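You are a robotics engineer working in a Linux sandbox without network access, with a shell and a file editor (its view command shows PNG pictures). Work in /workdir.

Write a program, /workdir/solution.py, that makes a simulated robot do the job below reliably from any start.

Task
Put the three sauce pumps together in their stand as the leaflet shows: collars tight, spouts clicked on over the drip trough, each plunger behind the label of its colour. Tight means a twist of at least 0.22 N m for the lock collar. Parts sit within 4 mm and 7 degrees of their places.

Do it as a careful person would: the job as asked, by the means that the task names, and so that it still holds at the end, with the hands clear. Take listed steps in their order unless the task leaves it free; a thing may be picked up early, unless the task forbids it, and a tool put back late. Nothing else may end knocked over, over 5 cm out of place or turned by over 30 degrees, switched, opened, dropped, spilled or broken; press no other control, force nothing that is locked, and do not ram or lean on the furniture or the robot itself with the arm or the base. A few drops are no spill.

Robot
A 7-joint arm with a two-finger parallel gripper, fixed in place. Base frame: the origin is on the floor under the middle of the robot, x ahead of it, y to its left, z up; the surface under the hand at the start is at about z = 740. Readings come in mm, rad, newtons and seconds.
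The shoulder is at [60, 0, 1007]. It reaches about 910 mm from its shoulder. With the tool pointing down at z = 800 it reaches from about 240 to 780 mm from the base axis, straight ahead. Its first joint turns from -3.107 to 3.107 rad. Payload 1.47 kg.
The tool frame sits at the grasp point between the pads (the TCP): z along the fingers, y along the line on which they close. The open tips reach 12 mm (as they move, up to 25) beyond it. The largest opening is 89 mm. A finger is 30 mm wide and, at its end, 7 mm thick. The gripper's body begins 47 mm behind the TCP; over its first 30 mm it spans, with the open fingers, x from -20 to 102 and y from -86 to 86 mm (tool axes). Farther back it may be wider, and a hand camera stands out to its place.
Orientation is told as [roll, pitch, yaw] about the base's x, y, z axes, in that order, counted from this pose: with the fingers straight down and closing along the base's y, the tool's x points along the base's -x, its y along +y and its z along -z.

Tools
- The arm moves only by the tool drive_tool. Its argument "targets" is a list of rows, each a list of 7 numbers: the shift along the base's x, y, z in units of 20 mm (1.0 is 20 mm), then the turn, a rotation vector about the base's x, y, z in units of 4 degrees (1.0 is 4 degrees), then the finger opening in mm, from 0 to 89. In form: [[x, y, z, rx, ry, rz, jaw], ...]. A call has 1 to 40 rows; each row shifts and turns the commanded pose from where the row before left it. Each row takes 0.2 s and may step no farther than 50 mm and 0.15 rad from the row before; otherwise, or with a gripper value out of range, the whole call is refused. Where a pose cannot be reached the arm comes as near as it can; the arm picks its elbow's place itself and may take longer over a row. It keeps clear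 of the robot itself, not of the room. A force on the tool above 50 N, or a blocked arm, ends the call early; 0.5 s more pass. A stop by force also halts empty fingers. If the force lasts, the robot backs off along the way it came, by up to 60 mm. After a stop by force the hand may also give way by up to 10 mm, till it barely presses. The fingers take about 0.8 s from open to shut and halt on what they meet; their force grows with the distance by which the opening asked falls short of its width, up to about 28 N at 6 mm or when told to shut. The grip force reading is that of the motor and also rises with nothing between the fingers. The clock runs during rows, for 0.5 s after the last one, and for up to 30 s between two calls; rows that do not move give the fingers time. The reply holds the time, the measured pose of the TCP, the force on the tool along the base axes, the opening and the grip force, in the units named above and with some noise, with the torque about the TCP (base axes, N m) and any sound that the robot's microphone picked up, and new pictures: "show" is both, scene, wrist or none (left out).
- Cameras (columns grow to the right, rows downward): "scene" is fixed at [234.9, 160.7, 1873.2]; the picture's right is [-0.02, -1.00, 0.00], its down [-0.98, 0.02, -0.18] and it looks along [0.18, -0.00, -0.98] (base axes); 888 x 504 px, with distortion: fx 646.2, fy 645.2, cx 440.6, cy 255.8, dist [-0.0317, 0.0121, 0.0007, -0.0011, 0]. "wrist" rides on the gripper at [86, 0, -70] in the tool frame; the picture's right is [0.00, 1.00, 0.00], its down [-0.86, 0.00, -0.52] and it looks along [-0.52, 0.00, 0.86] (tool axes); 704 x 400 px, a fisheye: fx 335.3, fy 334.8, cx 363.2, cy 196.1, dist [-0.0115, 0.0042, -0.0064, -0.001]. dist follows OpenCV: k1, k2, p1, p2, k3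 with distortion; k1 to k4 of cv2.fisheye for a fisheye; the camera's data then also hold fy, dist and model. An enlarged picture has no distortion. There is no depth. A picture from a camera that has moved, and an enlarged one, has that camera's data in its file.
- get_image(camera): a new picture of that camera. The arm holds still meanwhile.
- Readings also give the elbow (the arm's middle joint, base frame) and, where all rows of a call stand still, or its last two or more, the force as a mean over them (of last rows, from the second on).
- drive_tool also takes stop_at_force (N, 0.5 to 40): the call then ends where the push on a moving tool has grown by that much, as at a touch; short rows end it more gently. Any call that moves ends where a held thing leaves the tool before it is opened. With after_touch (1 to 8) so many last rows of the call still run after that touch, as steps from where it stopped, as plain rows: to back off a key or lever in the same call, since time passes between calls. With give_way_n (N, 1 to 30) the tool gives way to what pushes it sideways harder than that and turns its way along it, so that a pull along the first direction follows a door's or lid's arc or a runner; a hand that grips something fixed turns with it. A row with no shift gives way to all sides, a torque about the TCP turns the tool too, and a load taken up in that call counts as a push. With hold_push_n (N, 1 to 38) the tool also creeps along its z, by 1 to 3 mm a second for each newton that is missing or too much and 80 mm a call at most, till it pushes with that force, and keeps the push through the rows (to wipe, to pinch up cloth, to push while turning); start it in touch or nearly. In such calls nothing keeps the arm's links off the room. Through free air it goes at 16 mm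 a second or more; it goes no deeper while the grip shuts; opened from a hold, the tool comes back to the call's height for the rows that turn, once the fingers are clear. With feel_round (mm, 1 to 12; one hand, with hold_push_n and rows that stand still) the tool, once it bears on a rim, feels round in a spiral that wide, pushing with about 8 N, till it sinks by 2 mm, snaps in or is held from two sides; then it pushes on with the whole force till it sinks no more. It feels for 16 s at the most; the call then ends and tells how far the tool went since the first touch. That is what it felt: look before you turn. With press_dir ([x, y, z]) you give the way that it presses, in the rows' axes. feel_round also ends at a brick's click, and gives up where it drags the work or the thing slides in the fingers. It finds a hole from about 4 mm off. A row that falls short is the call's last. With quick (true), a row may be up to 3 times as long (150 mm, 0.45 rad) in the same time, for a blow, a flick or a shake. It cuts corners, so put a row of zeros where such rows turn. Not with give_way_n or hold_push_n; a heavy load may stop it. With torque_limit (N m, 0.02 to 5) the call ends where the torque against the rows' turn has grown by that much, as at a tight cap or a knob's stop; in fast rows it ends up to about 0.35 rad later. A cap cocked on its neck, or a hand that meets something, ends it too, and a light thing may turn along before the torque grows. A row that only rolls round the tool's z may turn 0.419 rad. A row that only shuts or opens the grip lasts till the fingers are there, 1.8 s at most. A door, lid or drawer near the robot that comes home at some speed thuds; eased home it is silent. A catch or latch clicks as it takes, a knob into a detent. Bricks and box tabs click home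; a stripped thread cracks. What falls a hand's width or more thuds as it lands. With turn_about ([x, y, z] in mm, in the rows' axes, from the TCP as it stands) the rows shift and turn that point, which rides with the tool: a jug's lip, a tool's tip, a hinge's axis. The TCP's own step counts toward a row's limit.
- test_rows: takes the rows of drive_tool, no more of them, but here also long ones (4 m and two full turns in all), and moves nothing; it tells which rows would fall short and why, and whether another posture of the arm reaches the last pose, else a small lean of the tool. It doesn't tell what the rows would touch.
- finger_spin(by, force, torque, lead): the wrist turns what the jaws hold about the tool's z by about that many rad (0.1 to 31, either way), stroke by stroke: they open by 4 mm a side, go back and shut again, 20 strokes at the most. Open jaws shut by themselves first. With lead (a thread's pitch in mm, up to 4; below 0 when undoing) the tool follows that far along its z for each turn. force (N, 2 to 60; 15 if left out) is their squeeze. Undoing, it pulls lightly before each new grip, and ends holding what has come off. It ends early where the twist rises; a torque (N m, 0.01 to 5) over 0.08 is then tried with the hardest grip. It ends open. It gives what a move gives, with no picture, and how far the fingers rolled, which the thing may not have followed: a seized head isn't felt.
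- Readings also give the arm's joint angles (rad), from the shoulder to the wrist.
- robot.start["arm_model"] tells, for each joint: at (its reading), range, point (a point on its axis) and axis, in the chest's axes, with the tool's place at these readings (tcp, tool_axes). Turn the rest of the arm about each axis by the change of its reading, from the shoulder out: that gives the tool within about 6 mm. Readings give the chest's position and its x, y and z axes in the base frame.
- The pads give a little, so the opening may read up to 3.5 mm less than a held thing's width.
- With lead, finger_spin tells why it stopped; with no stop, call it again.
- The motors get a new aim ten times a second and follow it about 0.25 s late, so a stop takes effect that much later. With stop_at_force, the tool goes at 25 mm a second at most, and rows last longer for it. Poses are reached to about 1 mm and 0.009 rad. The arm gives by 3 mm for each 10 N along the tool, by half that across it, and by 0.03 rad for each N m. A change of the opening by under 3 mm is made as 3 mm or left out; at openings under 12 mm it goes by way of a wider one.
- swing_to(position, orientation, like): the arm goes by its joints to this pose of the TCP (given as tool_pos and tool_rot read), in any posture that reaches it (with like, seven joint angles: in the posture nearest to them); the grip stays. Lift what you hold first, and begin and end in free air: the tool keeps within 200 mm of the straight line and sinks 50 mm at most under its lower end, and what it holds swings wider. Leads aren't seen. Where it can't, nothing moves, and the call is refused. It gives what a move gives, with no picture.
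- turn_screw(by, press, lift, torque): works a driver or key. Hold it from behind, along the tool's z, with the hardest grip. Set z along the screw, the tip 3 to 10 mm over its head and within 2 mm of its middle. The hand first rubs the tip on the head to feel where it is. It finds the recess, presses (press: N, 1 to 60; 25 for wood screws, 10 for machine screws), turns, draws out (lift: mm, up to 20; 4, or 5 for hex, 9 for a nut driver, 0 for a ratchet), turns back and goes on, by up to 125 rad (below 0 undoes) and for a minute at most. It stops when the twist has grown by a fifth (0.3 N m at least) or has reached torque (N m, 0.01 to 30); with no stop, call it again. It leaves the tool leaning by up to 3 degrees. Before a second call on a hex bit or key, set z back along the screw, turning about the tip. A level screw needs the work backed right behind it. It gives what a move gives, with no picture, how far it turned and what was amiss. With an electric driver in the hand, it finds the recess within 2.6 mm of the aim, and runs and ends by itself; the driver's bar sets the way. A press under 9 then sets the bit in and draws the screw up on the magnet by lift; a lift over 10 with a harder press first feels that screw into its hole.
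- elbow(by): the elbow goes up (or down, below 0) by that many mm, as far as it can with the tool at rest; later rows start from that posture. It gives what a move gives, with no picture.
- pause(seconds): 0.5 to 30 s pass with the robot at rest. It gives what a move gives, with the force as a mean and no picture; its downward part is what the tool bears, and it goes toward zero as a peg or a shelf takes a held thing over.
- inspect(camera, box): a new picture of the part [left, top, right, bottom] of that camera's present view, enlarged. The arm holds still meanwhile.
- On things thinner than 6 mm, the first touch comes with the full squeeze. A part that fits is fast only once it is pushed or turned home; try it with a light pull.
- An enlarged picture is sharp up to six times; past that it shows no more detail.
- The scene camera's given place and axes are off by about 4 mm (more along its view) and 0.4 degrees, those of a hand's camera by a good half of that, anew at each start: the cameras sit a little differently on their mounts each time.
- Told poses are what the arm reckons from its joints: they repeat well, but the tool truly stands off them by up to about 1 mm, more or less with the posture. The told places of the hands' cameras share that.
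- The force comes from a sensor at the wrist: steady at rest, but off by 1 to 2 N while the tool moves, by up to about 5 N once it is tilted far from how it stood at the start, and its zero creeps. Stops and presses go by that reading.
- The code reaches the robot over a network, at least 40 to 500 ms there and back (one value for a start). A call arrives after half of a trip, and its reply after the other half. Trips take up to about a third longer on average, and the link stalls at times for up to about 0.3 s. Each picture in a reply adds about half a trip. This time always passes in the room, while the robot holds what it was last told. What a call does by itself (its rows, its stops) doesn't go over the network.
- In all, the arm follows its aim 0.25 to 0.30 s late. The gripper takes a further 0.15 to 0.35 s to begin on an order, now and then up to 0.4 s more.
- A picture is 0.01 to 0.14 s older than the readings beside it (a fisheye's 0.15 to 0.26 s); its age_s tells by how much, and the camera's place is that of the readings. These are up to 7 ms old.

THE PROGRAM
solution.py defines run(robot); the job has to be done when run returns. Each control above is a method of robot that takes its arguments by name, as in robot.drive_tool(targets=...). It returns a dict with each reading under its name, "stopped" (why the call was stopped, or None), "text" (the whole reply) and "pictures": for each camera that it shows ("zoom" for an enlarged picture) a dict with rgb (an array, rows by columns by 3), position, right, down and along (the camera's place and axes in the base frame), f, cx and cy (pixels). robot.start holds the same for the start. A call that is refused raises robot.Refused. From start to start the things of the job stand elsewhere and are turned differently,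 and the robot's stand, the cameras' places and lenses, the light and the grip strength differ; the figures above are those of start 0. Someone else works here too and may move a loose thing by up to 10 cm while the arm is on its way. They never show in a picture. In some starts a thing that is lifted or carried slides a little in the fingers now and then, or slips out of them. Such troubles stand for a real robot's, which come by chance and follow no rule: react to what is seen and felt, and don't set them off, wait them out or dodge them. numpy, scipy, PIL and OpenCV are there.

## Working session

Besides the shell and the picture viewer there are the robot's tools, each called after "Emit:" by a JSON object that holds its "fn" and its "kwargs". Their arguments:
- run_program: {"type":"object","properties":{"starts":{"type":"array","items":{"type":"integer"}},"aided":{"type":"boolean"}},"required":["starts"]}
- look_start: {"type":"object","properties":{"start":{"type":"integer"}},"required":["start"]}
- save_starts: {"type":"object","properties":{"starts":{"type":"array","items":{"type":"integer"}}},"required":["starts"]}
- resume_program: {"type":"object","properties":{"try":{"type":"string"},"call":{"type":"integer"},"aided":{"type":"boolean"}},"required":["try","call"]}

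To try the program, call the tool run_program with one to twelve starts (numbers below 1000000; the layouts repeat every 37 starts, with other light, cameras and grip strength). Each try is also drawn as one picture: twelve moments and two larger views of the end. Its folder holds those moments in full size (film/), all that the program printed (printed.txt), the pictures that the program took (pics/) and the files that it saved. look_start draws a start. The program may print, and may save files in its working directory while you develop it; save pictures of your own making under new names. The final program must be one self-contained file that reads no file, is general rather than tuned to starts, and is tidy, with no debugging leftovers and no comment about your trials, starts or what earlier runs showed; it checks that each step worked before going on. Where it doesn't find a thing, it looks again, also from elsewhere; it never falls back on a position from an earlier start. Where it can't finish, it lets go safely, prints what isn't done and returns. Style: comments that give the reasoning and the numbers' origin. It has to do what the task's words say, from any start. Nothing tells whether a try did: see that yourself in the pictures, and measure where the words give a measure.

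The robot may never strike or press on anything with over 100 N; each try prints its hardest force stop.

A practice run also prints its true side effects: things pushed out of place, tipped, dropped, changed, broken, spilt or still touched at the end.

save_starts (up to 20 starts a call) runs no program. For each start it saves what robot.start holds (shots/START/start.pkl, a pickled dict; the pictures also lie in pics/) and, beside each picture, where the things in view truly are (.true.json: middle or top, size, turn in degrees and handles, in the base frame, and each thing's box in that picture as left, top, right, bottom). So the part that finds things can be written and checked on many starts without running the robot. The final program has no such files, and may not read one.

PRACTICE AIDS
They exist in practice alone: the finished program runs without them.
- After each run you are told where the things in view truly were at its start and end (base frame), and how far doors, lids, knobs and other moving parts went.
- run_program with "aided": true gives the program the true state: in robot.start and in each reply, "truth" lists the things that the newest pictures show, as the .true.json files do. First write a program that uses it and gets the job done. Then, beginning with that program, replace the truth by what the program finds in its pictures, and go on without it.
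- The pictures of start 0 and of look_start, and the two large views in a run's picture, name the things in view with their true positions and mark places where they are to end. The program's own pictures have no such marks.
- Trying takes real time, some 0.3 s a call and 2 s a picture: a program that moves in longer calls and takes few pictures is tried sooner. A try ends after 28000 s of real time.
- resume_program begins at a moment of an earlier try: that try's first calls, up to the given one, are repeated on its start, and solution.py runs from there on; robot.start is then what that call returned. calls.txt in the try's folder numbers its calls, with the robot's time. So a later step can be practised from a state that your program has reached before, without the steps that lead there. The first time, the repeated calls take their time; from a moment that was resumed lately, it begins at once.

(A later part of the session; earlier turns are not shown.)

View /workdir/runs/020_start234/film.png

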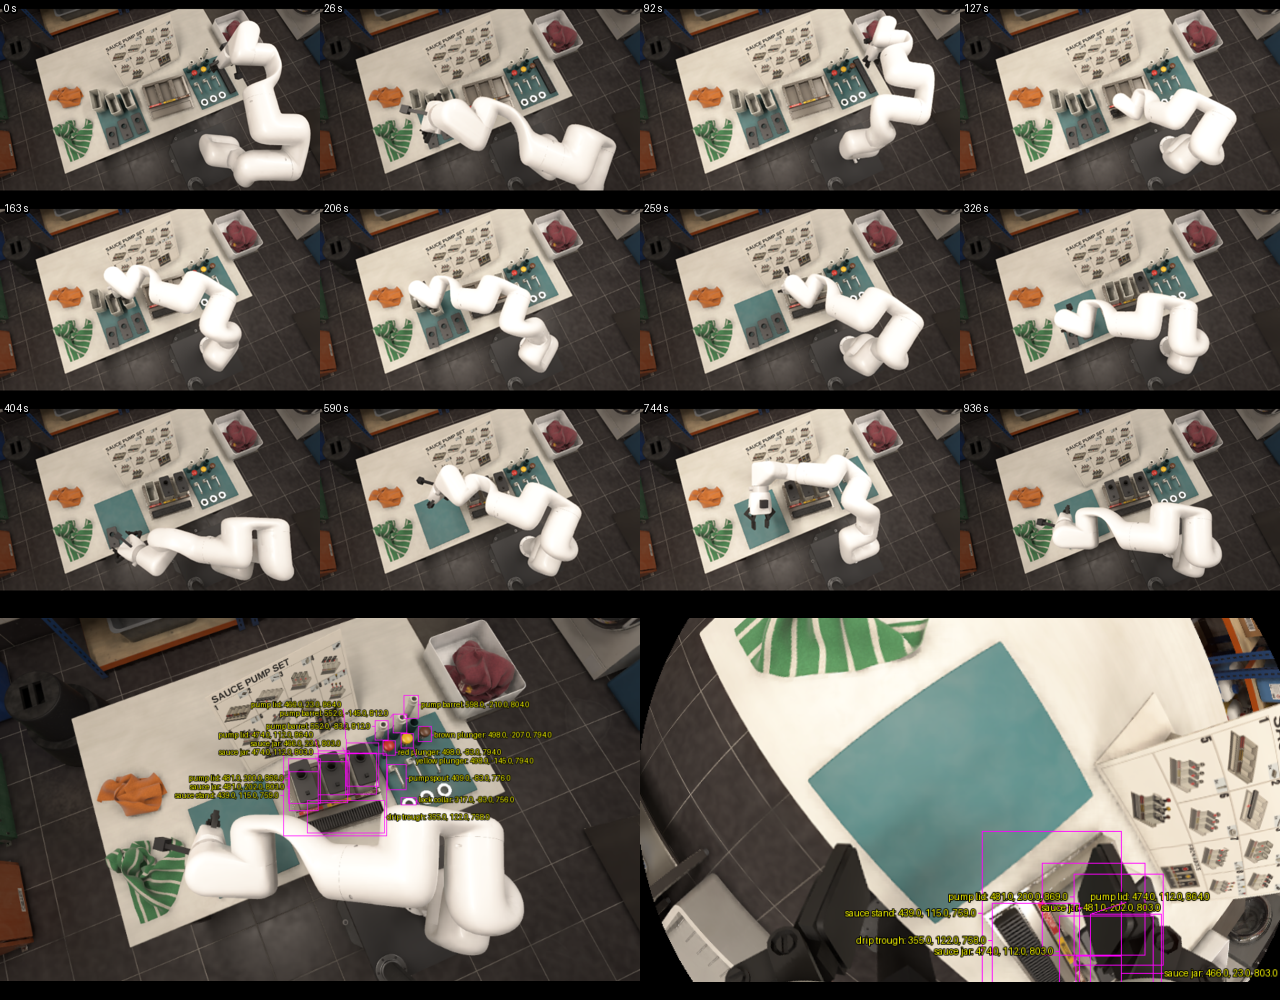

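```bash
cd /workdir; wc -l src/*; cat src/70_job.py
```

```text
    14 src/00_about.py
   143 src/10_geometry.py
    47 src/15_debug.py
   284 src/20_shapes.py
   170 src/30_vision.py
   142 src/35_search.py
   422 src/40_world.py
   153 src/50_arm.py
   437 src/55_plan.py
   177 src/60_worker.py
   471 src/70_job.py
  2460 total


# ---------------------------------------------------------------------------------------------
# The job.
# ---------------------------------------------------------------------------------------------

# The leaflet's steps: the part, what it goes on, where its foot comes to rest there, and how far it
# goes in or over. A collar first rests on the start of its thread.
STEPS = [(TROUGH, STAND, [(-85, 0, 8)], 4),
         (JAR, STAND, [(35, y, 8) for y in BAYS], 30),
         (LID, JAR, [(0, 0, 102.5)], 8),
         (BARREL, LID, [(NECK, 0, -84)], 112),
         (COLLAR, LID, [(NECK, 0, 25.7)], 19),
         (SPOUT, LID, [(PORT, 0, 15.5)], 9),
         (PLUNGER, BARREL, [(0, 0, 80.5)], 50)]
THREAD = 6.5        # how far a collar goes down its thread, in two turns
TWIST = 0.3         # N m: a third over the 0.22 that counts as tight
PATIENCE = 14       # setbacks and new grips in a row, with no part put in


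class Stuck(Exception):
    """The job cannot be finished; the message says why."""


class Job(Worker):
    def __init__(self, robot):
        super().__init__(robot)
        self.planner = self.labels = None
        self.errand = None              # the plan for the held part; without one it is put down
        self.suspects = []              # places that need a new look
        self.setbacks = 0
        self.checked = False            # the stand has been looked over since the last change

    # ----- what is where -----

    def get_ready(self):
        """Find the stand, true the camera on it, read its labels and find the rest."""
        for first in (-84, -70, -77):
            views = self.look_over(first)
            self.world = world = World(views)
            world.survey(self.charts(views), (STAND, LEAFLET))
            near = world.of(STAND) and self.calibrate(world.of(STAND)[0], views)
            if near:
                break
        else:
            raise Stuck("the stand is not to be seen")
        world.things = world.of(STAND)
        hues = [hue(world.colours(apply(world.things[0].T, points), near)) for points in LABELS]
        self.labels = [list(COLOURS)[rank] for rank in np.argsort(np.argsort(hues))]
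        log("labels", self.labels, np.array(hues) * 10) #DBG
        self.planner = Planner(self.arm.chain, world)
        self.search(world.survey(self.charts(views)))

    def open_seats(self):
        """The empty seats of the first step that is not complete."""
        for shape, under, places, depth in STEPS:
            if shape.name in LOG["skip"]: continue #DBG
            taken = [t.seat.T for t in self.world.of(shape) if t.seat]
            bases = [t for t in self.world.of(under) if t.seat or under is STAND]
            seats = [Seat(shape, t, pose(p), depth, final=True) for t in bases for p in places]
            seats = [s for s in seats if all(norm((s.T - T)[:3, 3]) > 1 for T in taken)]
            for seat in seats if shape is PLUNGER else ():
                y = apply(inv(self.world.of(STAND)[0].T), seat.T[:3, 3])[1]
                seat.colour = self.labels[np.abs(y - np.array(BAYS)).argmin()]
            if seats:
                return seats
        return []

    def sits(self, thing, seat, views, least):
        """Whether the pictures show the part in the seat; None if they do not show the seat. The
        bounds allow for a jar's play in its bay and for the error of a single picture."""
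        seen = self.world.judge(thing.shape, seat.T, views, 2.5, 2.5, 2.5, but=[thing])
        off = seen.middle - apply(seat.T, thing.shape.middle)
        log("sits?", thing.name, seen.score, off, angle(seen.T[:3, 2], Z), wrap(heading(seen.T[:3, 0]) - heading(seat.T[:3, 0]))) #DBG
        if not seen.points:
            return None
        if seen.score < least or np.abs(off).max() > 5 or angle(seen.T[:3, 2], Z) > 5:
            return False
        if thing.shape is JAR:
            self.world.move(thing, levelled(seen.T, seat.T[2, 3]))
        return True

    def examine(self, place):
        """Bring what is known round a place up to date, and give the doubtful sightings there."""
        world, views, gone = self.world, self.look_at(place), []
        if not views:
            return []
        charts = [Chart(view, world.white, place, 200) for view in views]
        steady, stand = world.follow_stand(charts), world.of(STAND)[0]
        if not steady and norm(place - stand.middle) > 1:
            self.suspects.append(stand.middle)
        for thing in [t for t in world.loose() if charts[0].covers(t.middle)]:
            seen = world.refine(thing, views)
            if seen.points and (seen.score < thing.least or norm((thing.middle - place)[:2]) < 40):
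                log("gone?", thing.name, thing.middle, seen.score) #DBG
                gone.append(thing)
        for thing in world.things if steady else ():
            # The collar hides its barrel and holds it down.
            covered = any(t.seat and t.seat.base is thing.seat.base for t in world.of(COLLAR)
                          if thing.shape is BARREL and thing.seat)
            if thing.seat and not thing.fast and not covered and world.stack(thing) == [thing]:
                if self.sits(thing, thing.seat, views, DOUBTFUL) is False:
                    gone.append(thing)
        for thing in gone:
            world.forget(thing)
        # A part may have dropped right into a seat. A spout does not show whether it has clicked.
        for seat in self.open_seats():
            thing = Thing(seat.shape, seat.T)
            if seat.shape in world.missing() and seat.shape is not SPOUT:
                if self.sits(thing, seat, views, PLAIN):
                    world.add(thing, views)
                    thing.seat = seat if thing.colour == seat.colour else None
        doubtful = []
        for shape in world.missing():
            hints = [t.T for t in gone + self.open_seats() if t.shape is shape]
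            doubtful += world.scour(shape, charts, hints)
        log("examined", place, "missing", [s.name for s in world.missing()], time.process_time()) #DBG
        return [(seen, views) for seen in doubtful]

    def search(self, leads=(), doubtful=(), seen_at=()):
        """Find the missing parts: at the best leads from near, and all over the bench from far.
        What is still missing then is taken to be where a look from near suggested it most."""
        world, doubtful, seen_at = self.world, list(doubtful), list(seen_at)
        for first in (-70, -84, None):
            places = [(seen.worth, seen.middle, [seen.shape])
                      for seen in (*leads, *(seen for seen, _ in doubtful))]
            # Among the holders a fallen part hardly shows from far. That makes the tray as good as
            # a weak lead, and the other places where the work goes on a little less so.
            places += [(3.5 if t.shape is TRAY else 2.0, t.middle, COUNTS)
                       for t in world.of(STAND, *MATS)]
            most = len(seen_at) + 3
            for _, place, shapes in sorted(places, key=lambda item: -item[0]):
                new = all(norm((place - old)[:2]) > 70 for old in seen_at)
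                if new and len(seen_at) < most and any(s in shapes for s in world.missing()):
                    log("lead", [s.name for s in shapes][0], place, _) #DBG
                    seen_at.append(place)
                    doubtful += self.examine(place)
            if world.missing() and first:
                leads = world.survey(self.charts(self.look_over(first)))
        for seen, views in sorted(doubtful, key=lambda item: -item[0].worth):
            world.admit([seen], views, DOUBTFUL)

    # ----- taking -----

    def confirm(self, thing, views, close, least):
        """See that the part is as it was thought to be and, from afar, that its neighbours are.
        Gives the part's score."""
        world, before = self.world, Thing(thing.shape, thing.T)
        seen = world.refine(thing, views)
        log("refined", thing.name, seen.score, thing.middle, thing.middle - before.middle, angle(thing.T[:3, 2], Z)) #DBG
        if (seen.points or close) and seen.score < least:
            world.letdowns.append(before)
            raise Trouble(f"the {thing.name} is not as it was seen before", thing.middle)
        for other in () if close else world.loose():
            if 0 < norm(other.middle - thing.middle) < 150 and not other.examined:
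                if world.refine(other, views).refuted:
                    other.examined = True
                    raise Trouble(f"the {other.name} is not where it was", other.middle)
        return seen.score

    def fetch(self, plan):
        """Take up a part, after a look from above it and one from close by."""
        arm, thing, views, least = self.arm, plan.thing, [], plan.thing.least
        try:
            for close in (False, True):
                ready = plan.take @ pose(-BACK * Z)
                if close:
                    self.approach(ready, plan.jaw)
                else:
                    self.go(shifted(ready, HIGH * Z), plan.jaw, down=False)
                views.append(self.look(thing.skin if close else None))
                # A part that is moved between the two looks keeps about half of its score.
                least = max(least, 0.7 * self.confirm(thing, views, close, least))
                plan = self.planner.revise(plan)
            self.approach(plan.take @ pose(-BACK * Z), plan.jaw)
            self.reach(plan.take, plan.jaw, thing)
            arm.grip(plan.grip.width - 10)
            log("gripped", arm.p - plan.take[:3, 3], arm.width, arm.force) #DBG
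            # The pads give by up to 3.5 mm.
            if not max(plan.grip.width - 4, 0.8) < arm.width < plan.grip.width + 2.5:
                self.world.letdowns.append(Thing(thing.shape, thing.T))
                self.let_go(plan.jaw)
                raise Trouble(f"the fingers did not close on the {thing.name}", thing.middle)
        except Trouble:
            self.planner.failures.append(plan.take)
            raise
        self.world.held, self.grip, self.errand = thing, plan.grip, plan
        thing.seat, thing.hemmed = None, False
        arm_drop(self, thing) #DBG
        self.move([shifted(arm.T, 20 * Z)], stride=5, stop_at_force=14)

    def approach(self, ready, jaw):
        """Go to a pose: straight if it is about under the hand, else by way of a safe height."""
        arm = self.arm
        if norm((ready - arm.T)[:2, 3]) > 15 or norm((ready - arm.T)[:3, :3]) > 0.2:
            return self.go(ready, jaw)
        arm.jaw = jaw
        self.move([ready], stride=10, rest=1, stop_at_force=7)

    def reach(self, stance, jaw, thing):
        """Slide the open fingers round the part."""
        arm = self.arm
        self.drive([stance], stride=5, stop_at_force=4)
        short = norm(arm.p - stance[:3, 3])
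        if short > (3 if arm.stopped else 6):
            self.let_go(jaw)
            raise Trouble(f"the fingers stopped short of the {thing.name}", thing.middle)
        if not arm.stopped:
            arm.settle(stance)

    # ----- leaving -----

    def see_load(self, view):
        """Measure how the part sits in the fingers. They fix it along the line on which they close;
        it can have slid along the pads, and turned about that line."""
        thing, tool = self.world.held, self.arm.T
        shape, frame = thing.shape, tool @ pose((tip(self.grip.width) - 8) * Z)
        sag, flat = -unit(tool[2, :3] * [1, 0, 1]), 4.0 if self.grip.width < 12 else 1.0

        def sighted(slide, spin, play):
            start = frame @ pose(slide, turn(Y, spin)) @ inv(frame) @ thing.T
            slack = [1.5 * play, 1.0, 1.5 * play, flat, play ** 2, 0.6 * flat]
            T, support = fit(shape, start, [view], slack, 1.5 + play, frame=frame)
            # It is more likely to be as it was gripped, where the picture leaves that open.
            doubt = min(0.012 * np.abs(apply(T, shape.skin) - thing.skin).max(), 0.13)
            return Sighting(shape, T, support.mean() / shape.par - doubt, len(support))

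        gripped = sighted(0 * sag, 0, 1.0)
        sightings = [gripped] + [sighted(slide, 0, 2.5) for slide in (6 * sag, -7 * X, 7 * X)]
        if max(seen.score for seen in sightings) < 0.8:
            sightings += [sighted(slide * sag, spin, 2.5) for slide in (-6, 0, 6, 13)
                          for spin in (0, -10, 10, -22, 22, -36, 36)]
        # A pose that hides more of the part behind the fingers scores well too easily.
        expected = max(gripped.points, 1)
        seen = max(sightings, key=lambda seen: seen.score * min(seen.points / expected, 1) ** 0.3)
        d = inv(frame) @ seen.T @ inv(thing.T) @ frame #DBG
        log("load", thing.name, sightings[0].score, seen.score, d[:3, 3], np.degrees(rotvec(d[:3, :3]))) #DBG
        if seen.score > DOUBTFUL:
            thing.T, self.grip = seen.T, Grip(inv(seen.T) @ tool, self.grip.width)
        view.hand += thing.solids
        return seen.score > DOUBTFUL

    def see_base(self, base, view):
        """Measure where the thing stands that the part goes on. A jar has 4 mm of play in its bay,
        and what sits on it goes along."""
        world, lowest = self.world, base
        while lowest.seat and lowest.seat.base.seat:
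            lowest = lowest.seat.base
        seen = world.judge(base.shape, base.T, [view], 3.0, 0.5, 0.2, but=[base])
        log("base", base.name, seen.score, (seen.T - base.T)[:3, 3], wrap(heading(seen.T[:3, 0]) - heading(base.T[:3, 0]))) #DBG
        if seen.refuted and not base.examined:
            base.examined = True
            raise Trouble(f"the {base.name} is not where it was", base.middle)
        if seen.score > (PLAIN if base.shape in FIXTURES else DOUBTFUL):
            # It stays level and at its height, so that the errors of such fits do not add up.
            change = seen.T @ inv(base.T) if base.shape.period else pose(seen.middle - base.middle)
            world.move(lowest, levelled(change @ lowest.T, lowest.T[2, 3]))

    def line_up(self, plan):
        """Bring the held part over its seat and sight both in one picture. Gives the tool's pose
        with the part in the seat, and the opening with which to let go there."""
        thing, seat = plan.thing, plan.seat
        for _ in range(4):
            # A lid hides the jar under it, so it is held back from the camera's side.
            aside = -unit(plan.leave[:3, 0] * [1, 1, 0]) * (70 if seat.base.shape is JAR else 0)
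            self.go(shifted(plan.leave, (seat.depth + 22) * Z + aside), down=False)
            small = seat.base.shape not in FIXTURES
            view = self.look(np.vstack([thing.skin, seat.base.skin]) if small else None)
            if not self.see_load(view) and seat.final and not thing.examined:
                thing.examined = True
                raise Trouble(f"the {thing.name} is not in the fingers as it should be")
            if LOG.get("tilt") and thing.shape is SPOUT and seat.final and not hasattr(thing, "bent"): thing.bent = LOG["rng"].choice([-10, -7, -4, 4, 7, 10]); log("bent", float(thing.bent)) #DBG
            if getattr(thing, "bent", 0) and seat.final: self.grip = Grip(pose(R=turn(Y, thing.bent)) @ self.grip.G, self.grip.width) #DBG
            if seat.depth:
                self.see_base(seat.base, view)
            stances = self.planner.stances(thing, seat.T, [self.grip], plan.leave, in_hand=True)
            before, (_, plan.leave, jaw) = plan.leave, stances.best(0)
            if plan.leave is None:
                raise Trouble(f"the {thing.name} cannot be put there as it is held")
            change = plan.leave - before
            if norm(change[:3, 3]) < 15 and norm(change[:3, :3]) < 0.15:
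                return plan.leave, jaw
        raise Trouble(f"the {thing.name} keeps sliding in the fingers")

    def lower(self, stance, seat, feel):
        """Go down till the load bears, and give how far above the stance that is. The last rows
        are short for a soft touch. A firmer push gets a part past a chamfer."""
        arm, bottom = self.arm, shifted(stance, -10 * Z)
        if seat.depth < 10 or self.drive([shifted(stance, 8 * Z)], stride=5, stop_at_force=5):
            self.drive([bottom], stride=2, stop_at_force=5)
        if seat.depth and arm.p[2] > stance[2, 3] + 4:
            log("firmer", arm.p - stance[:3, 3], arm.force) #DBG
            if feel:
                self.drive([], rest=10, hold_push_n=8, feel_round=4, press_dir=[0, 0, -1])
                log("felt", arm.p - stance[:3, 3], arm.force) #DBG
            self.drive([shifted(arm.T, (bottom[2, 3] - arm.p[2]) * Z)], stride=4, stop_at_force=9)
        log("lowered", arm.p - stance[:3, 3], arm.force) #DBG
        return arm.p[2] - stance[2, 3]

    def click(self, seat):
        """Push a spout on till it is heard to snap; push fits take 6 to 24 N. It has to go on
        straight, so if it resists it is rocked about the line on which the fingers let it turn."""
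        arm, pivot = self.arm, pose(seat.T[:3, 3] + 5 * Z)
        upright = arm.T
        for force, tilt in ((12, 0), (19, 0), (21, 6), (21, -6), (21, 12), (21, -12), (27, 0)):
            if "snap" not in arm.heard and force > 19:
                rocked = pivot @ pose(R=turn(upright[:3, 1], tilt)) @ inv(pivot) @ upright
                self.drive([shifted(rocked, 1.5 * Z)], stride=2, rest=1)
            if "snap" not in arm.heard:
                self.drive([shifted(arm.T, -18 * Z)], stride=2, stop_at_force=force)
                log("pushed", force, tilt, arm.p - upright[:3, 3], arm.heard) #DBG
        return "snap" in arm.heard

    def deliver(self, plan):
        """Carry the held part to its seat and lower it in by feel."""
        arm, world, thing, seat = self.arm, self.world, plan.thing, plan.seat
        for attempt in range(3):
            stance, jaw = self.line_up(plan)
            above = shifted(stance, (seat.depth + 6) * Z)
            self.move([shifted(above, max(arm.p[2] - above[2, 3], 0) * Z)], stride=20)
            if seat.depth:
                self.move([above], stride=5, rest=1, stop_at_force=7)
            elif not self.drive([above], stride=5, rest=1, stop_at_force=5):
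                break                   # it bears on something, and is looked at there
            arm.settle(above)
            arm.heard = ""
            high = self.lower(stance, seat, feel=attempt > 0)
            if not seat.depth:
                break
            if -7 < high < 5.5 and (thing.shape is not SPOUT or self.click(seat)):
                break
            self.move([shifted(arm.T, (above[2, 3] - arm.p[2]) * Z)], stride=5, stop_at_force=14)
        else:
            raise Trouble(f"the {thing.name} does not go home", seat.T[:3, 3])
        thing.T, thing.seat = seat.T, seat if seat.final else None
        thing.fast, thing.examined, self.checked = seat.final and thing.shape is SPOUT, False, False
        self.let_go(jaw)
        views = [self.look(thing.skin)]
        if not seat.final:
            self.setbacks, thing.moves = self.setbacks + 1, thing.moves + 1
            if world.refine(thing, views).score < SURE:
                self.suspects.append(thing.middle)
        elif not self.sits(thing, seat, views, DOUBTFUL) and not thing.fast:
            self.suspects.append(thing.middle)

    def put_down(self):
        """A plan for laying the held part down as it is held, as upright as can be."""
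        thing = self.world.held
        places = self.planner.resting_places(thing)
        # If the fingers reach out beyond the part, it has to be let go a little above the mat.
        for gap in (0, 6, 12, 20):
            seats = [Seat(thing.shape, p.base, shifted(p.offset, gap * Z), p.depth) for p in places]
            stances = [self.planner.stances(thing, seat.T, [self.grip]) for seat in seats]
            plans = [Plan(thing, seat, ways, ways) for seat, ways in zip(seats, stances)]
            if any(plan.cost < np.inf for plan in plans):
                return min(plans, key=lambda plan: plan.cost - 10 * plan.seat.T[2, 2])
        raise Stuck(f"there is no place to put the {thing.name} down")

    def tighten(self, collar):
        """Screw a collar down, with the hand upright on the neck's axis."""
        arm, seat = self.arm, collar.seat
        grip = Grip(pose((0, 0, 4.5 + tip(45.6)), DOWN), 45.6)
        collar.T = shifted(seat.T, -THREAD * min(collar.turned / 12.6, 1) * Z)
        stances = self.planner.stances(collar, collar.T, [grip], arm.T @ pose(BACK * Z))
        _, stance, jaw = stances.best(0)
        if stance is None:
            raise Trouble("there is no room to turn the collar", collar.middle)
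        self.approach(stance @ pose(-BACK * Z), jaw)
        self.reach(stance, jaw, collar)
        arm.stopped = ""
        while collar.turned < 30 and not arm.stopped:
            reply = arm.read(self.robot.finger_spin(by=16, force=15, torque=TWIST, lead=2.8))
            collar.turned += reply["fingers rolled"]
        log("spun", collar.turned, arm.p - stance[:3, 3], arm.stopped) #DBG
        # The thread has two turns. A collar that binds long before that is cocked on its neck, and
        # one that never binds has not caught. Either is undone, and then put on anew.
        collar.fast = "torque" in arm.stopped and collar.turned > 9
        if collar.fast:
            collar.T = shifted(seat.T, -THREAD * Z)
            return self.let_go(arm.width)
        arm.read(self.robot.finger_spin(by=-min(collar.turned + 3, 16), force=15, lead=-2.8))
        collar.seat, collar.turned = None, 0.0
        self.let_go(jaw)
        raise Trouble("the collar did not screw down as it should")

    # ----- the whole -----

    def step(self):
        """Do the next thing; False if nothing is left."""
        world, seats = self.world, self.open_seats()
        slack = [t for t in world.of(COLLAR) if t.seat and not t.fast]
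        if LOG["loose"]: slack = [] #DBG
        things = [t for t in world.loose() if seats and t.shape is seats[0].shape]
        if world.held:
            plan = self.errand or self.put_down()
            try:
                self.deliver(plan)
            except Trouble:
                if world.held and plan.leave is not None:
                    self.planner.failures.append(plan.leave)
                raise
        elif self.suspects:
            place = self.suspects.pop()
            self.search(doubtful=self.examine(place), seen_at=[place])
        elif slack:
            self.tighten(slack[0])
        elif things:
            self.fetch(self.planner.choose(things, seats))
        elif seats:
            self.search()
            if seats[0].shape in world.missing() and len(self.open_seats()) == len(seats):
                if not any(t.shape is seats[0].shape for t in world.loose()):
                    raise Stuck(f"a {seats[0].shape.name} is not to be found")
        elif not self.checked:
            self.suspects, self.checked = [world.of(STAND)[0].middle], True
        else:
            return False
        return True

    def work(self):
        best = 0
        while self.setbacks < PATIENCE:
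            if LOG["t"] > LOG.get("cap", 2500) or time.process_time() > LOG.get("cpu", 1500): raise Stuck("time is up") #DBG
            try:
                if self.planner is None:
                    self.get_ready()
                if not self.step():
                    return
            except (Trouble, self.robot.Refused) as trouble:
                log("TROUBLE", trouble) #DBG
                print(f"Trying again: {trouble}.")
                self.errand, self.setbacks = None, self.setbacks + 1
                if getattr(trouble, "place", None) is not None and self.planner:
                    self.suspects.append(trouble.place)
            progress = sum(bool(t.seat) + t.fast for t in self.world.things)
            if progress > best:
                best, self.setbacks = progress, 0
        raise Stuck("too many attempts have failed")

    def withdraw(self):
        """Lower what is held till it bears on something, let go, and leave the hand clear."""
        arm = self.arm
        if self.world.held:
            arm.drive([shifted(arm.T, (TABLE - arm.p[2]) * Z)], stride=5, stop_at_force=4)
            self.world.held = None
            arm.grip(arm.width + 2 * GAPS[0])
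            arm.drive([arm.T @ pose(-BACK * Z)], stride=5, stop_at_force=7)
        if arm.p[2] < TABLE + 280:
            arm.drive([shifted(arm.T, (TABLE + 280 - arm.p[2]) * Z)], stride=10, stop_at_force=10)

    def undone(self):
        for shape, *_ in STEPS:
            done = [t for t in self.world.of(shape)
                    if t.seat and (t.fast or shape not in (COLLAR, SPOUT))]
            if len(done) < COUNTS[shape]:
                yield f"{shape.name} ({len(done)} of {COUNTS[shape]} in place)"


def run(robot):
    robot = dev_robot(robot) #DBG
    job = Job(robot)
    dev_work(job) #DBG
    try:
        job.work()
        print("The three pumps are put together.")
    except Stuck as reason:
        log("STUCK", reason) #DBG
        print(f"Stopping, as {reason}. Not done: {', '.join(job.undone())}.")
    finally:
        job.withdraw()
        log("END", time.process_time()) #DBG
```

```bash
cd /workdir; cat src/40_world.py
```

```text
# ---------------------------------------------------------------------------------------------
# What is known to be where.
# ---------------------------------------------------------------------------------------------

MATS = (TRAY, PLAIN_MAT)
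FIXTURES = (STAND, TRAY, LEAFLET, BASKET, PLAIN_MAT)
# In the order of the search: large things first, as pieces of them could pass for small ones.
COUNTS = {STAND: 1, TRAY: 1, PLAIN_MAT: 1, LEAFLET: 1, BASKET: 1,
          JAR: 3, LID: 3, TROUGH: 1, PLUNGER: 3, BARREL: 3, COLLAR: 3, SPOUT: 3}
# A score is 1 at par. A thing in the wrong pose, or clutter, scores up to about a half.
SURE, PLAIN, DOUBTFUL = 0.85, 0.68, 0.45
TABLE_TOP = box((-2000, 2000), (-2000, 2000), (TABLE - 100, TABLE))
GROUND = TABLE + MAT / 2
# Where else a part can come down: on stand and trough, on holders, on jars and lids, on the necks.
LEDGES = [TABLE + z for z in (32, 56, 122, 146)]


class Thing:
    def __init__(self, shape, T):
        self.shape, self.T = shape, T
        self.hue = self.colour = None   # of a plunger
        self.examined = False           # searched for in all poses, from near
        self.moves = 0                  # how often it has been laid down for a new grip
        self.hemmed = False             # others have been moved to get at it
        self.seat = None                # where it has been put in
        self.turned = 0.0               # how far (rad) a collar has been screwed on
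        self.fast = False               # screwed tight or clicked on

    @property
    def name(self):
        return f"{self.colour} {self.shape.name}" if self.colour else self.shape.name

    @property
    def least(self):
        """The score under which its pose is given up; lower once no better one has been found."""
        return DOUBTFUL if self.examined else (DOUBTFUL + PLAIN) / 2

    @property
    def middle(self):
        return apply(self.T, self.shape.middle)

    @property
    def skin(self):
        return apply(self.T, self.shape.skin)

    @property
    def solids(self):
        return self.shape.at(self.T)


class Sighting(Thing):
    """A pose in which pictures may show a thing; `points` of its edges were in sight."""

    def __init__(self, shape, T, score=0.0, points=0):
        super().__init__(shape, T)
        self.score, self.points = score, points
        # Of two poses that suit equally well, the one that accounts for more edges is the true one.
        # Upside down, most parts show just their outline, which suits an upright one too.
        self.worth = (score - 0.3) * np.sqrt(points) * (1.0 if T[2, 2] > 0.9 else 0.85)

    @property
    def refuted(self):
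        return self.points > 0 and self.score < DOUBTFUL


def likeliest(sightings):
    return max(sightings, key=lambda seen: seen.worth if seen.points else -np.inf)


class World:
    def __init__(self, views):
        """From pictures of the whole bench: the table is the largest patch of white and teal."""
        self.things, self.held, self.white = [], None, table_white(views)
        self.letdowns = []              # things that did not stand up to a closer look or a grip
        ticks = np.arange(-1100, 1100, 10.0)
        grid, votes = spots(ticks, ticks, TABLE), np.zeros(len(ticks) ** 2)
        for view in views:
            seen = view.shows(grid)
            rgb = view.sample(view.rgb, view.project(grid[seen])) / self.white
            votes[seen] += np.where(has_tone(rgb, "teal") | (rgb.min(1) > 0.7), 1, -0.9)
        patches = (votes > 0).reshape(len(ticks), -1).astype(np.uint8)
        labels = cv2.connectedComponents(cv2.morphologyEx(patches, cv2.MORPH_OPEN, None))[1].ravel()
        self.table = ConvexHull(grid[labels == np.bincount(labels)[1:].argmax() + 1, :2]).equations

    # ----- the list of things -----

    def of(self, *shapes):
        return [t for t in self.things if t.shape in shapes]

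    def loose(self):
        return [t for t in self.things
                if t.shape not in FIXTURES and not t.seat and t is not self.held]

    def missing(self):
        return [s for s in COUNTS if s not in FIXTURES and len(self.of(s)) < COUNTS[s]]

    def stack(self, base):
        """The thing and all that has been put on it, each after what it sits on."""
        return [base] + [t for top in self.things if top.seat and top.seat.base is base
                         for t in self.stack(top)]

    def solids(self, but=()):
        return [s for t in self.things if t not in but and t is not self.held for s in t.solids]

    def move(self, thing, T):
        """Note a thing's new pose; what sits on it goes along."""
        change = T @ inv(thing.T)
        for t in self.stack(thing):
            t.T = change @ t.T

    def forget(self, thing):
        gone = self.stack(thing)
        self.things = [t for t in self.things if t not in gone]

    def add(self, thing, views):
        if thing.shape not in FIXTURES:
            thing.T = self.raised(thing.shape, thing.T)
        self.things.append(thing)
        self.read_colour(thing, views)
        log("found", thing.name, thing.middle, angle(thing.T[:3, 2], Z), getattr(thing, "score", 0)) #DBG

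    # ----- what is possible -----

    def inside(self, points):
        """How far the points are inside the table's outline."""
        return -(points[..., :2] @ self.table[:, :2].T + self.table[:, 2]).max(-1)

    def rested(self, shape, T):
        """The pose raised or lowered till the shape just stands on the table or on a mat."""
        skin = apply(T, shape.skin)
        ground = np.full(len(skin), TABLE)
        for mat in (t.solids[0] for t in self.of(*MATS)):
            ground[(np.abs(mat.local(skin)) < mat.half - 3)[:, :2].all(1)] = TABLE + MAT
        return shifted(T, (ground - skin[:, 2]).max() * Z)

    def raised(self, shape, T):
        """The pose, raised if a fit has put it over 1 mm into the table or a mat."""
        return shifted(T, max(self.rested(shape, T)[2, 3] - 1 - T[2, 3], 0) * Z)

    def borne(self, shape, T, within, but=()):
        """Whether the shape in this pose comes so near to a known thing, or to the table or a mat
        that is yet to be found."""
        ground = TABLE_TOP.at(pose(Z * MAT * (len(self.of(*MATS)) < 2)))
        return distance(self.solids(but) + [ground], apply(T, shape.skin)).min() < within

    def overlaps(self, shape, T, depth=4.0):
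        """Whether the shape would reach into a known thing by more than a fit's error."""
        skin, middle = apply(T, np.vstack([shape.skin, shape.paint])), apply(T, shape.middle)
        for t in self.things:
            if t is self.held or (t.shape in MATS) != (shape in MATS):
                continue
            gap = norm(t.middle - middle)
            if gap < (200 if shape in MATS else 15) and (t.shape is shape or shape in MATS):
                return True
            if gap < t.shape.radius + shape.radius and distance(t.solids, skin).min() < -depth:
                return True
        return shape not in FIXTURES and self.rested(shape, T)[2, 3] > T[2, 3] + depth

    def on_table(self, shape, T):
        """Only the basket may stand half off the table's outline, which it hides."""
        margin = -60 if shape is BASKET else 50 if shape in FIXTURES else -8
        return self.inside(apply(T, shape.middle)) > margin

    def tipped(self, shape, T):
        """Poses in which the shape has the same top, but stands half on a mat and half off it."""
        skin, middle = apply(T, shape.skin), apply(T, shape.middle)
        top = np.array([*middle[:2], skin[:, 2].max()])
        for mat in (t.solids[0] for t in self.of(*MATS)):
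            beyond = np.abs(mat.local(middle)) - mat.half
            k = beyond[:2].argmax()
            out = mat.T[:3, k] * np.sign(mat.local(middle)[k])
            half = np.ptp(skin @ out) / 2
            if -5 < beyond[k] < half + 15:
                R = turn(np.cross(Z, out) * MAT / np.clip(beyond[k] + half - 8, 45, 2 * half + 20))
                yield self.rested(shape, pose(top - R @ top, R) @ T)

    # ----- what pictures show of a thing in a given pose -----

    def between(self, views, place, radius, but=()):
        """The solids that may hide something within this radius of the place from these views."""
        rays = np.vstack([np.linspace(place, view.eye, 25) for view in views])
        return [s for s in self.solids(but) if s.distance(rays).min() < radius + 12]

    def colours(self, points, views, others=()):
        """The colours, relative to the table's, at those of the points that the views show."""
        samples = [view.sample(view.rgb, view.project(points))[view.shows(points, (), others)]
                   for view in views]
        return np.vstack(samples) / self.white

    def paint(self, shape, T, views, others):
        """The colours at the shape's painted points. A plunger's steel can hide its own knob."""
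        steel = shape.at(T)[1:] if shape is PLUNGER else []
        return self.colours(apply(T, shape.paint), views, others + steel)

    def read_colour(self, thing, views):
        colours = self.paint(thing.shape, thing.T, views, self.solids([thing]))
        if thing.shape is PLUNGER and len(colours) > 3:
            thing.hue = hue(colours)
            # There is one of each colour, so their order decides where the light is misleading.
            known = sorted((t for t in self.of(PLUNGER) if t.hue is not None), key=lambda t: t.hue)
            pairs = min((list(zip(known, names))
                         for names in itertools.combinations(COLOURS, len(known))),
                        key=lambda pairs: sum(abs(COLOURS[name] - t.hue) for t, name in pairs))
            for t, name in pairs:
                t.colour = name

    def judge(self, shape, T, views, shift=5.0, rise=0.7, tilt=2.0, reach=4.0, but=()):
        """Fit the shape near pose T, and score it by its edges and its colour."""
        others = self.between(views, apply(T, shape.middle), shape.radius, but)
        if shape in MATS:
            others = [s for s in others if s.T[2, 3] > TABLE + MAT]
        views = [view for view in views if view.sees(shape, T, others)]
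        if not views:
            return Sighting(shape, T)

        def fitted(T):
            slack = [shift, shift, rise, tilt, tilt, 5.0]
            T, support = fit(shape, T, views, slack, reach, others, sway=0.2 * (len(views) > 1))
            suits = has_tone(self.paint(shape, T, views, others), shape.tone)
            # Glare and print take the colour from some points, and from half of the labels'.
            tone = (suits.sum() + 0.8) / (len(suits) + 1) / (0.45 if shape is STAND else 0.85)
            if shape is PLUNGER:
                # A knob is an island of its colour, which a fold of a coloured cloth is not.
                knob, circle = apply(T, shape.paint).mean(0), ring(30, 0, step=12)[:, :3]
                around = [self.colours(knob + circle @ view.camera[:3, :3].T, [view])
                          for view in views]
                tone *= 1 - has_tone(np.vstack([np.ones(3), *around]), shape.tone).mean() ** 2
            return Sighting(shape, T, support.mean() * min(tone, 1.0) / shape.par, len(support))

        best = first = fitted(T)
        # The trough's sides and slats suit just as well when it is a few slats further along.
        for k in (-1, 1, -2, 2, -3, 3, -4, 4) if shape is TROUGH and first.score > 0.4 else ():
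            seen = fitted(first.T @ pose(k * SLAT * Y))
            best = seen if seen.worth > 1.04 * best.worth else best
        return best

    def sight(self, shape, T, views, shift, but=()):
        """Fit a loose part near pose T. Most likely it stands squarely on the table or on a mat;
        any other pose has to be borne by something and suit the pictures better."""
        ups = np.vstack([shape.likes[:, :3, :3] @ rest[2, :3] for rest in shape.rests])
        up = ups[(ups @ T[2, :3]).argmax()]
        if not shape.period:                                # a round part may have rolled
            up = turn(Z, heading(T[2, :3]) - heading(up)) @ up
        R = swing(T[:3, :3] @ up, Z) @ T[:3, :3]
        starts = [self.rested(shape, pose(apply(T, shape.middle) - R @ shape.middle, R))]
        if abs(up[2]) < 0.5 and not shape.period:           # few edges place a lying rod lengthwise
            starts += [starts[0] @ pose(d * Z) for d in (-5, 5)]
        best = likeliest([self.judge(shape, start, views, shift, 0.7, 0.4, but=but)
                          for start in starts])
        if best.score <= 0.25 and not but:
            return best
        for start in (best.T, T, *self.tipped(shape, starts[0])):
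            seen = self.judge(shape, start, views, shift, 4.0, 5.0, but=but)
            lowest = self.rested(shape, seen.T)
            if lowest[2, 3] > seen.T[2, 3] + 2 and seen.score > best.score + 0.06:
                seen = self.judge(shape, lowest, views, shift, 0.5, 3.0, but=but)
            margin = 0.06 + np.clip((seen.T - lowest)[2, 3] / 50, 0, 0.12)
            if seen.score > best.score + margin and self.borne(shape, seen.T, 4, but):
                best = seen
        return best

    def refine(self, thing, views):
        """Fit a loose thing anew, and give the sighting."""
        seen = self.sight(thing.shape, thing.T, views, 3.0, [thing])
        if seen.score > DOUBTFUL:
            thing.T = self.raised(thing.shape, seen.T)
            self.read_colour(thing, views)
        return seen

    def vetted(self, seen, views):
        """The sighting, less what the known things round it account for: edges that it shares with
        them hardly speak for it, and those of theirs that show through it speak against it. It
        also counts for less each time that this pose has let us down."""
        others = self.between(views, seen.middle, seen.shape.radius)
        near = [t for t in self.things
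                if t is not self.held and distance(t.solids, seen.skin[::3]).min() < 60]
        supports, weights, against = [np.ones(1)], [np.ones(1)], 0.0
        for view in views:
            own = Traces(view, view.camera, seen.shape, seen.T, 1.5, others)
            if own.count:
                supports.append(own.support(0.6))
                weights.append(np.ones(own.count))
            for t in near if own.count else ():
                known = Traces(view, view.camera, t.shape, t.T, 2.0, self.solids([t]))
                if known.count:
                    same = own.coincide(known)
                    weights[-1][(same & (known.support(1.0) > 0.3)).any(1)] = 0.25
                    behind = hidden(seen.solids, apply(t.T, known.points), view.eye, -2)
                    against += known.support(0.6)[behind & ~same.any(0)].sum()
        supports, weights = np.concatenate(supports), np.concatenate(weights)
        share = (weights @ supports - against) / weights.sum() / supports.mean()
        times = sum((norm(t.middle - seen.middle) < 50) + (np.abs(t.skin - seen.skin).max() < 15)
                    for t in self.letdowns if t.shape is seen.shape)
        doubt = 0.05 * times + 0.5 * max(0, 1 - seen.points / 80)       # few points suit by chance
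        if len(self.paint(seen.shape, seen.T, views, others)) < 4:
            doubt += 0.5                                                # its colour is not in sight
        return Sighting(seen.shape, seen.T, seen.score * min(share, 1) - doubt, seen.points)

    # ----- searching -----

    def leads(self, shape, charts, poses, level, most, but=()):
        """Where the charts suggest the shape, in one of the poses on this level: (pose, eye) of
        the best few, without doubles and without what cannot be."""
        known = [s for s in self.solids([*but, *self.of(*MATS)]) if s.top > level + 15]
        poses = [shifted(T, level * Z) for T in poses]
        found = [(score, T, chart.eye) for chart in charts
                 for score, T in chart.search(shape, poses, known, 2 + most // (2 * len(poses)))]
        leads, marks = [], []
        for _, T, eye in sorted(found, key=lambda lead: -lead[0]):
            mark = apply(T, shape.middle + 30 * np.array([Z, -Z, X * (shape.period == 360)]))
            if not self.on_table(shape, T) or not self.borne(shape, T, 16):
                continue
            new = all(np.abs(mark - m).max() > 5 for m in marks)
            if new and (but or not self.overlaps(shape, T, 9)):
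                leads.append((T, eye))
                marks.append(mark)
            if len(leads) == most:
                break
        return leads

    def follow_up(self, shape, leads, views):
        """Sightings of a part that may lean and lie at any height. One picture hardly tells how far
        off a lead is, so the best are also tried nearer to and farther from its camera."""
        def free(T):
            return self.judge(shape, T, views, 6.0, 8.0, 10.0, 5.0)

        sightings = sorted(((free(T), T, eye) for T, eye in leads), key=lambda item: -item[0].worth)
        found = []
        for seen, T, eye in sightings[:6]:
            tries = [free(shifted(T, d * unit(eye - seen.middle))) for d in (-10, 10)]
            seen = likeliest([seen, free(seen.T), *tries])
            found.append(seen)
            # A search finds the plain outline of a part upside down more readily than its top.
            if seen.score > DOUBTFUL and seen.T[2, 2] < -0.7:
                found.append(free(seen.T @ pose(shape.middle, turn(X, 180)) @ pose(-shape.middle)))
            if seen.score > DOUBTFUL and self.rested(shape, seen.T)[2, 3] > seen.T[2, 3] - 10:
                found.append(self.sight(shape, seen.T, views, 4.0))
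        return found

    def admit(self, sightings, views, least):
        """Add the best sightings that score this much, as far as such things are missing, and give
        back the others that are possible."""
        rated = {seen: seen if seen.shape in FIXTURES else self.vetted(seen, views)
                 for seen in sightings if seen.score > 0.3 and self.on_table(seen.shape, seen.T)
                 and not self.overlaps(seen.shape, seen.T) and self.borne(seen.shape, seen.T, 6)}
        rivals, others = [], []
        for seen in sorted(rated, key=lambda seen: -rated[seen].worth):
            if LOG.get("all"): log("   lead", seen.shape.name, seen.middle, angle(seen.T[:3, 2], Z), heading(seen.T[:3, 0]), seen.score, rated[seen].score, rated[seen].worth) #DBG
            if all(norm(t.middle - seen.middle) > 0.6 * seen.shape.radius for t in rivals):
                rivals.append(seen)
        # The larger a thing, the more of it has to be seen.
        rivals.sort(key=lambda s: s.shape.radius / 40 / s.points ** 0.5 - rated[s].score)
        for seen in rivals:
            wanted = len(self.of(seen.shape)) < COUNTS[seen.shape]
            if wanted and not self.overlaps(seen.shape, seen.T):
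                if rated[seen].score > least:
                    self.add(seen, views)
                elif rated[seen].score > 0.3:
                    seen.worth = rated[seen].worth
                    others.append(seen)
        return others

    def survey(self, charts, shapes=tuple(COUNTS)):
        """Search pictures from far for all that is missing, and give back the doubtful sightings.
        Upright things come first: they are the most, and once known they explain many edges."""
        views, known, doubtful = [chart.view for chart in charts], list(self.things), []
        for upright, shape in itertools.product((True, False), shapes):
            missing, fixed = COUNTS[shape] - len(self.of(shape)), shape in FIXTURES
            if missing:
                leads = self.leads(shape, charts, shape.rests[:1 if upright else None],
                                   TABLE if fixed else GROUND, 3 * missing + (3 if upright else 8))
                sightings = [self.judge(shape, T, views, 5.0, 0.7, 0.3) if fixed
                             else self.sight(shape, T, views, 5.0) for T, _ in leads]
                # Nothing else looks like a mat, however much of it is covered. A fallen part shows
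                # few edges and much else looks like it, so it has to be seen from near.
                lenient = shape in MATS or (fixed and not upright)
                fallen = [seen for seen in sightings if seen.T[2, 2] < 0.9]
                others = self.admit([seen for seen in sightings if seen not in fallen], views,
                                    DOUBTFUL if lenient else PLAIN)
                doubtful += [] if fixed or upright else others + self.admit(fallen, views, np.inf)
        for thing in self.loose():          # a mat that is found late changes what stands on it
            if thing not in known:
                self.refine(thing, views)
        return doubtful

    def scour(self, shape, charts, hints):
        """Search pictures from near for a missing part, in ever less likely poses till it is surely
        found, and give back the doubtful sightings. Hints are poses that are worth a try."""
        views = [chart.view for chart in charts]
        sightings = self.follow_up(shape, [(T, views[0].eye) for T in hints], views)
        stages = [(shape.rests, GROUND), (shape.leanings, GROUND)]
        stages += [(shape.rests, level) for level in LEDGES]
        stages += [(shape.leanings, level) for level in LEDGES[::2]]
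        for poses, level in stages:
            tops = [s.top for s in self.solids() if charts[0].covers(s.T[:3, 3])]
            if level == GROUND or any(abs(top - level) < 15 for top in tops):
                leads = self.leads(shape, charts, poses, level, min(8 + 2 * len(poses), 36))
                sightings += self.follow_up(shape, leads, views)
                for seen in sightings:
                    seen.examined = True
                self.admit(sightings, views, SURE)
            if shape not in self.missing():
                return []
        return self.admit(sightings, views, PLAIN)

    def follow_stand(self, charts):
        """Find the stand anew if it is no longer where it was; what is in it has gone along. False
        if the pictures speak against its place and show no other."""
        stand, views = self.of(STAND)[0], [chart.view for chart in charts]
        before = stand.T
        sightings = [self.judge(STAND, before, views, 5.0, 0.5, 0.2, but=[stand])]
        if not sightings[0].refuted:
            return True
        for T, _ in self.leads(STAND, charts, STAND.rests, TABLE, 8, self.stack(stand)):
            self.move(stand, T)
            sightings.append(self.judge(STAND, T, views, 5.0, 0.5, 0.2, but=[stand]))
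        best = likeliest(sightings)
        self.move(stand, best.T if best.score > PLAIN else before)
        log("stand followed", stand.T[:3, 3], [round(s.score, 2) for s in sightings]) #DBG
        return best.score > PLAIN
```

```bash
cd /workdir; grep -n "TROUBLE\|STUCK" runs/020_start222/log.txt | cut -c1-200; echo; grep -n "TROUBLE\|STUCK" runs/020_start234/log.txt | cut -c1-200; cat tmp/l.py
```

```text
147:[757 p59] TROUBLE the collar slipped out of the fingers
158:[805 p64] TROUBLE the collar slipped out of the fingers
252:[1210 p92] TROUBLE the yellow plunger does not go home
254:[1215 p92] TROUBLE the yellow plunger slipped out of the fingers
304:[1463 p124] TROUBLE the yellow plunger slipped out of the fingers
311:[1475 p127] TROUBLE there is no way to take hold of the yellow plunger
331:[1526 p134] TROUBLE there is no way to take hold of the yellow plunger
357:[1677 p149] TROUBLE there is no way to take hold of the yellow plunger
383:[1736 p157] TROUBLE there is no way to take hold of the yellow plunger
433:[1964 p183] TROUBLE there is no way to take hold of the yellow plunger
479:[2151 p209] TROUBLE the yellow plunger is not as it was seen before
507:[2281 p225] TROUBLE the yellow plunger is not as it was seen before
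539:[2418 p241] TROUBLE there is no way to take hold of the yellow plunger
583:[2596 p266] STUCK time is up

89:[391 p36] TROUBLE the lid slipped out of the fingers
104:[441 p42] TROUBLE the lid slipped out of the fingers
144:[746 p66] TROUBLE the drip trough is not as it was seen before
170:[904 p78] STUCK time is up
"""l.py run t0 t1 : compact log;  l.py run p N [name]: truth at look N"""
import sys,pickle,re
run=sys.argv[1]
if sys.argv[2]=='p':
    L=pickle.load(open(f'/workdir/runs/{run}/looks.pkl','rb'))
    for n in sys.argv[3].split(','):
        for t in L[int(n)-1]['truth'] or []:
            if len(sys.argv)<5 or sys.argv[4] in t['name']: print(n,{k:v for k,v in t.items() if k not in('box','size','handles')})
else:
    t0,t1=float(sys.argv[2]),float(sys.argv[3]); skip=sys.argv[4] if len(sys.argv)>4 else None
    for l in open(f'/workdir/runs/{run}/log.txt'):
        m=re.match(r'\[(\d+) ',l)
        if m and t0<=float(m.group(1))<=t1:
            if 'the force on the tool changed by as much' in l: l=l.split('stopped in')[0]+' touch' if '  arm' in l else l.split('(stopped')[0]
            if skip and re.search(skip,l): continue
            print(re.sub(r'(\d)\.\d(?=[,\]])',r'\1',l.rstrip().replace(', ',','))[:150])
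```

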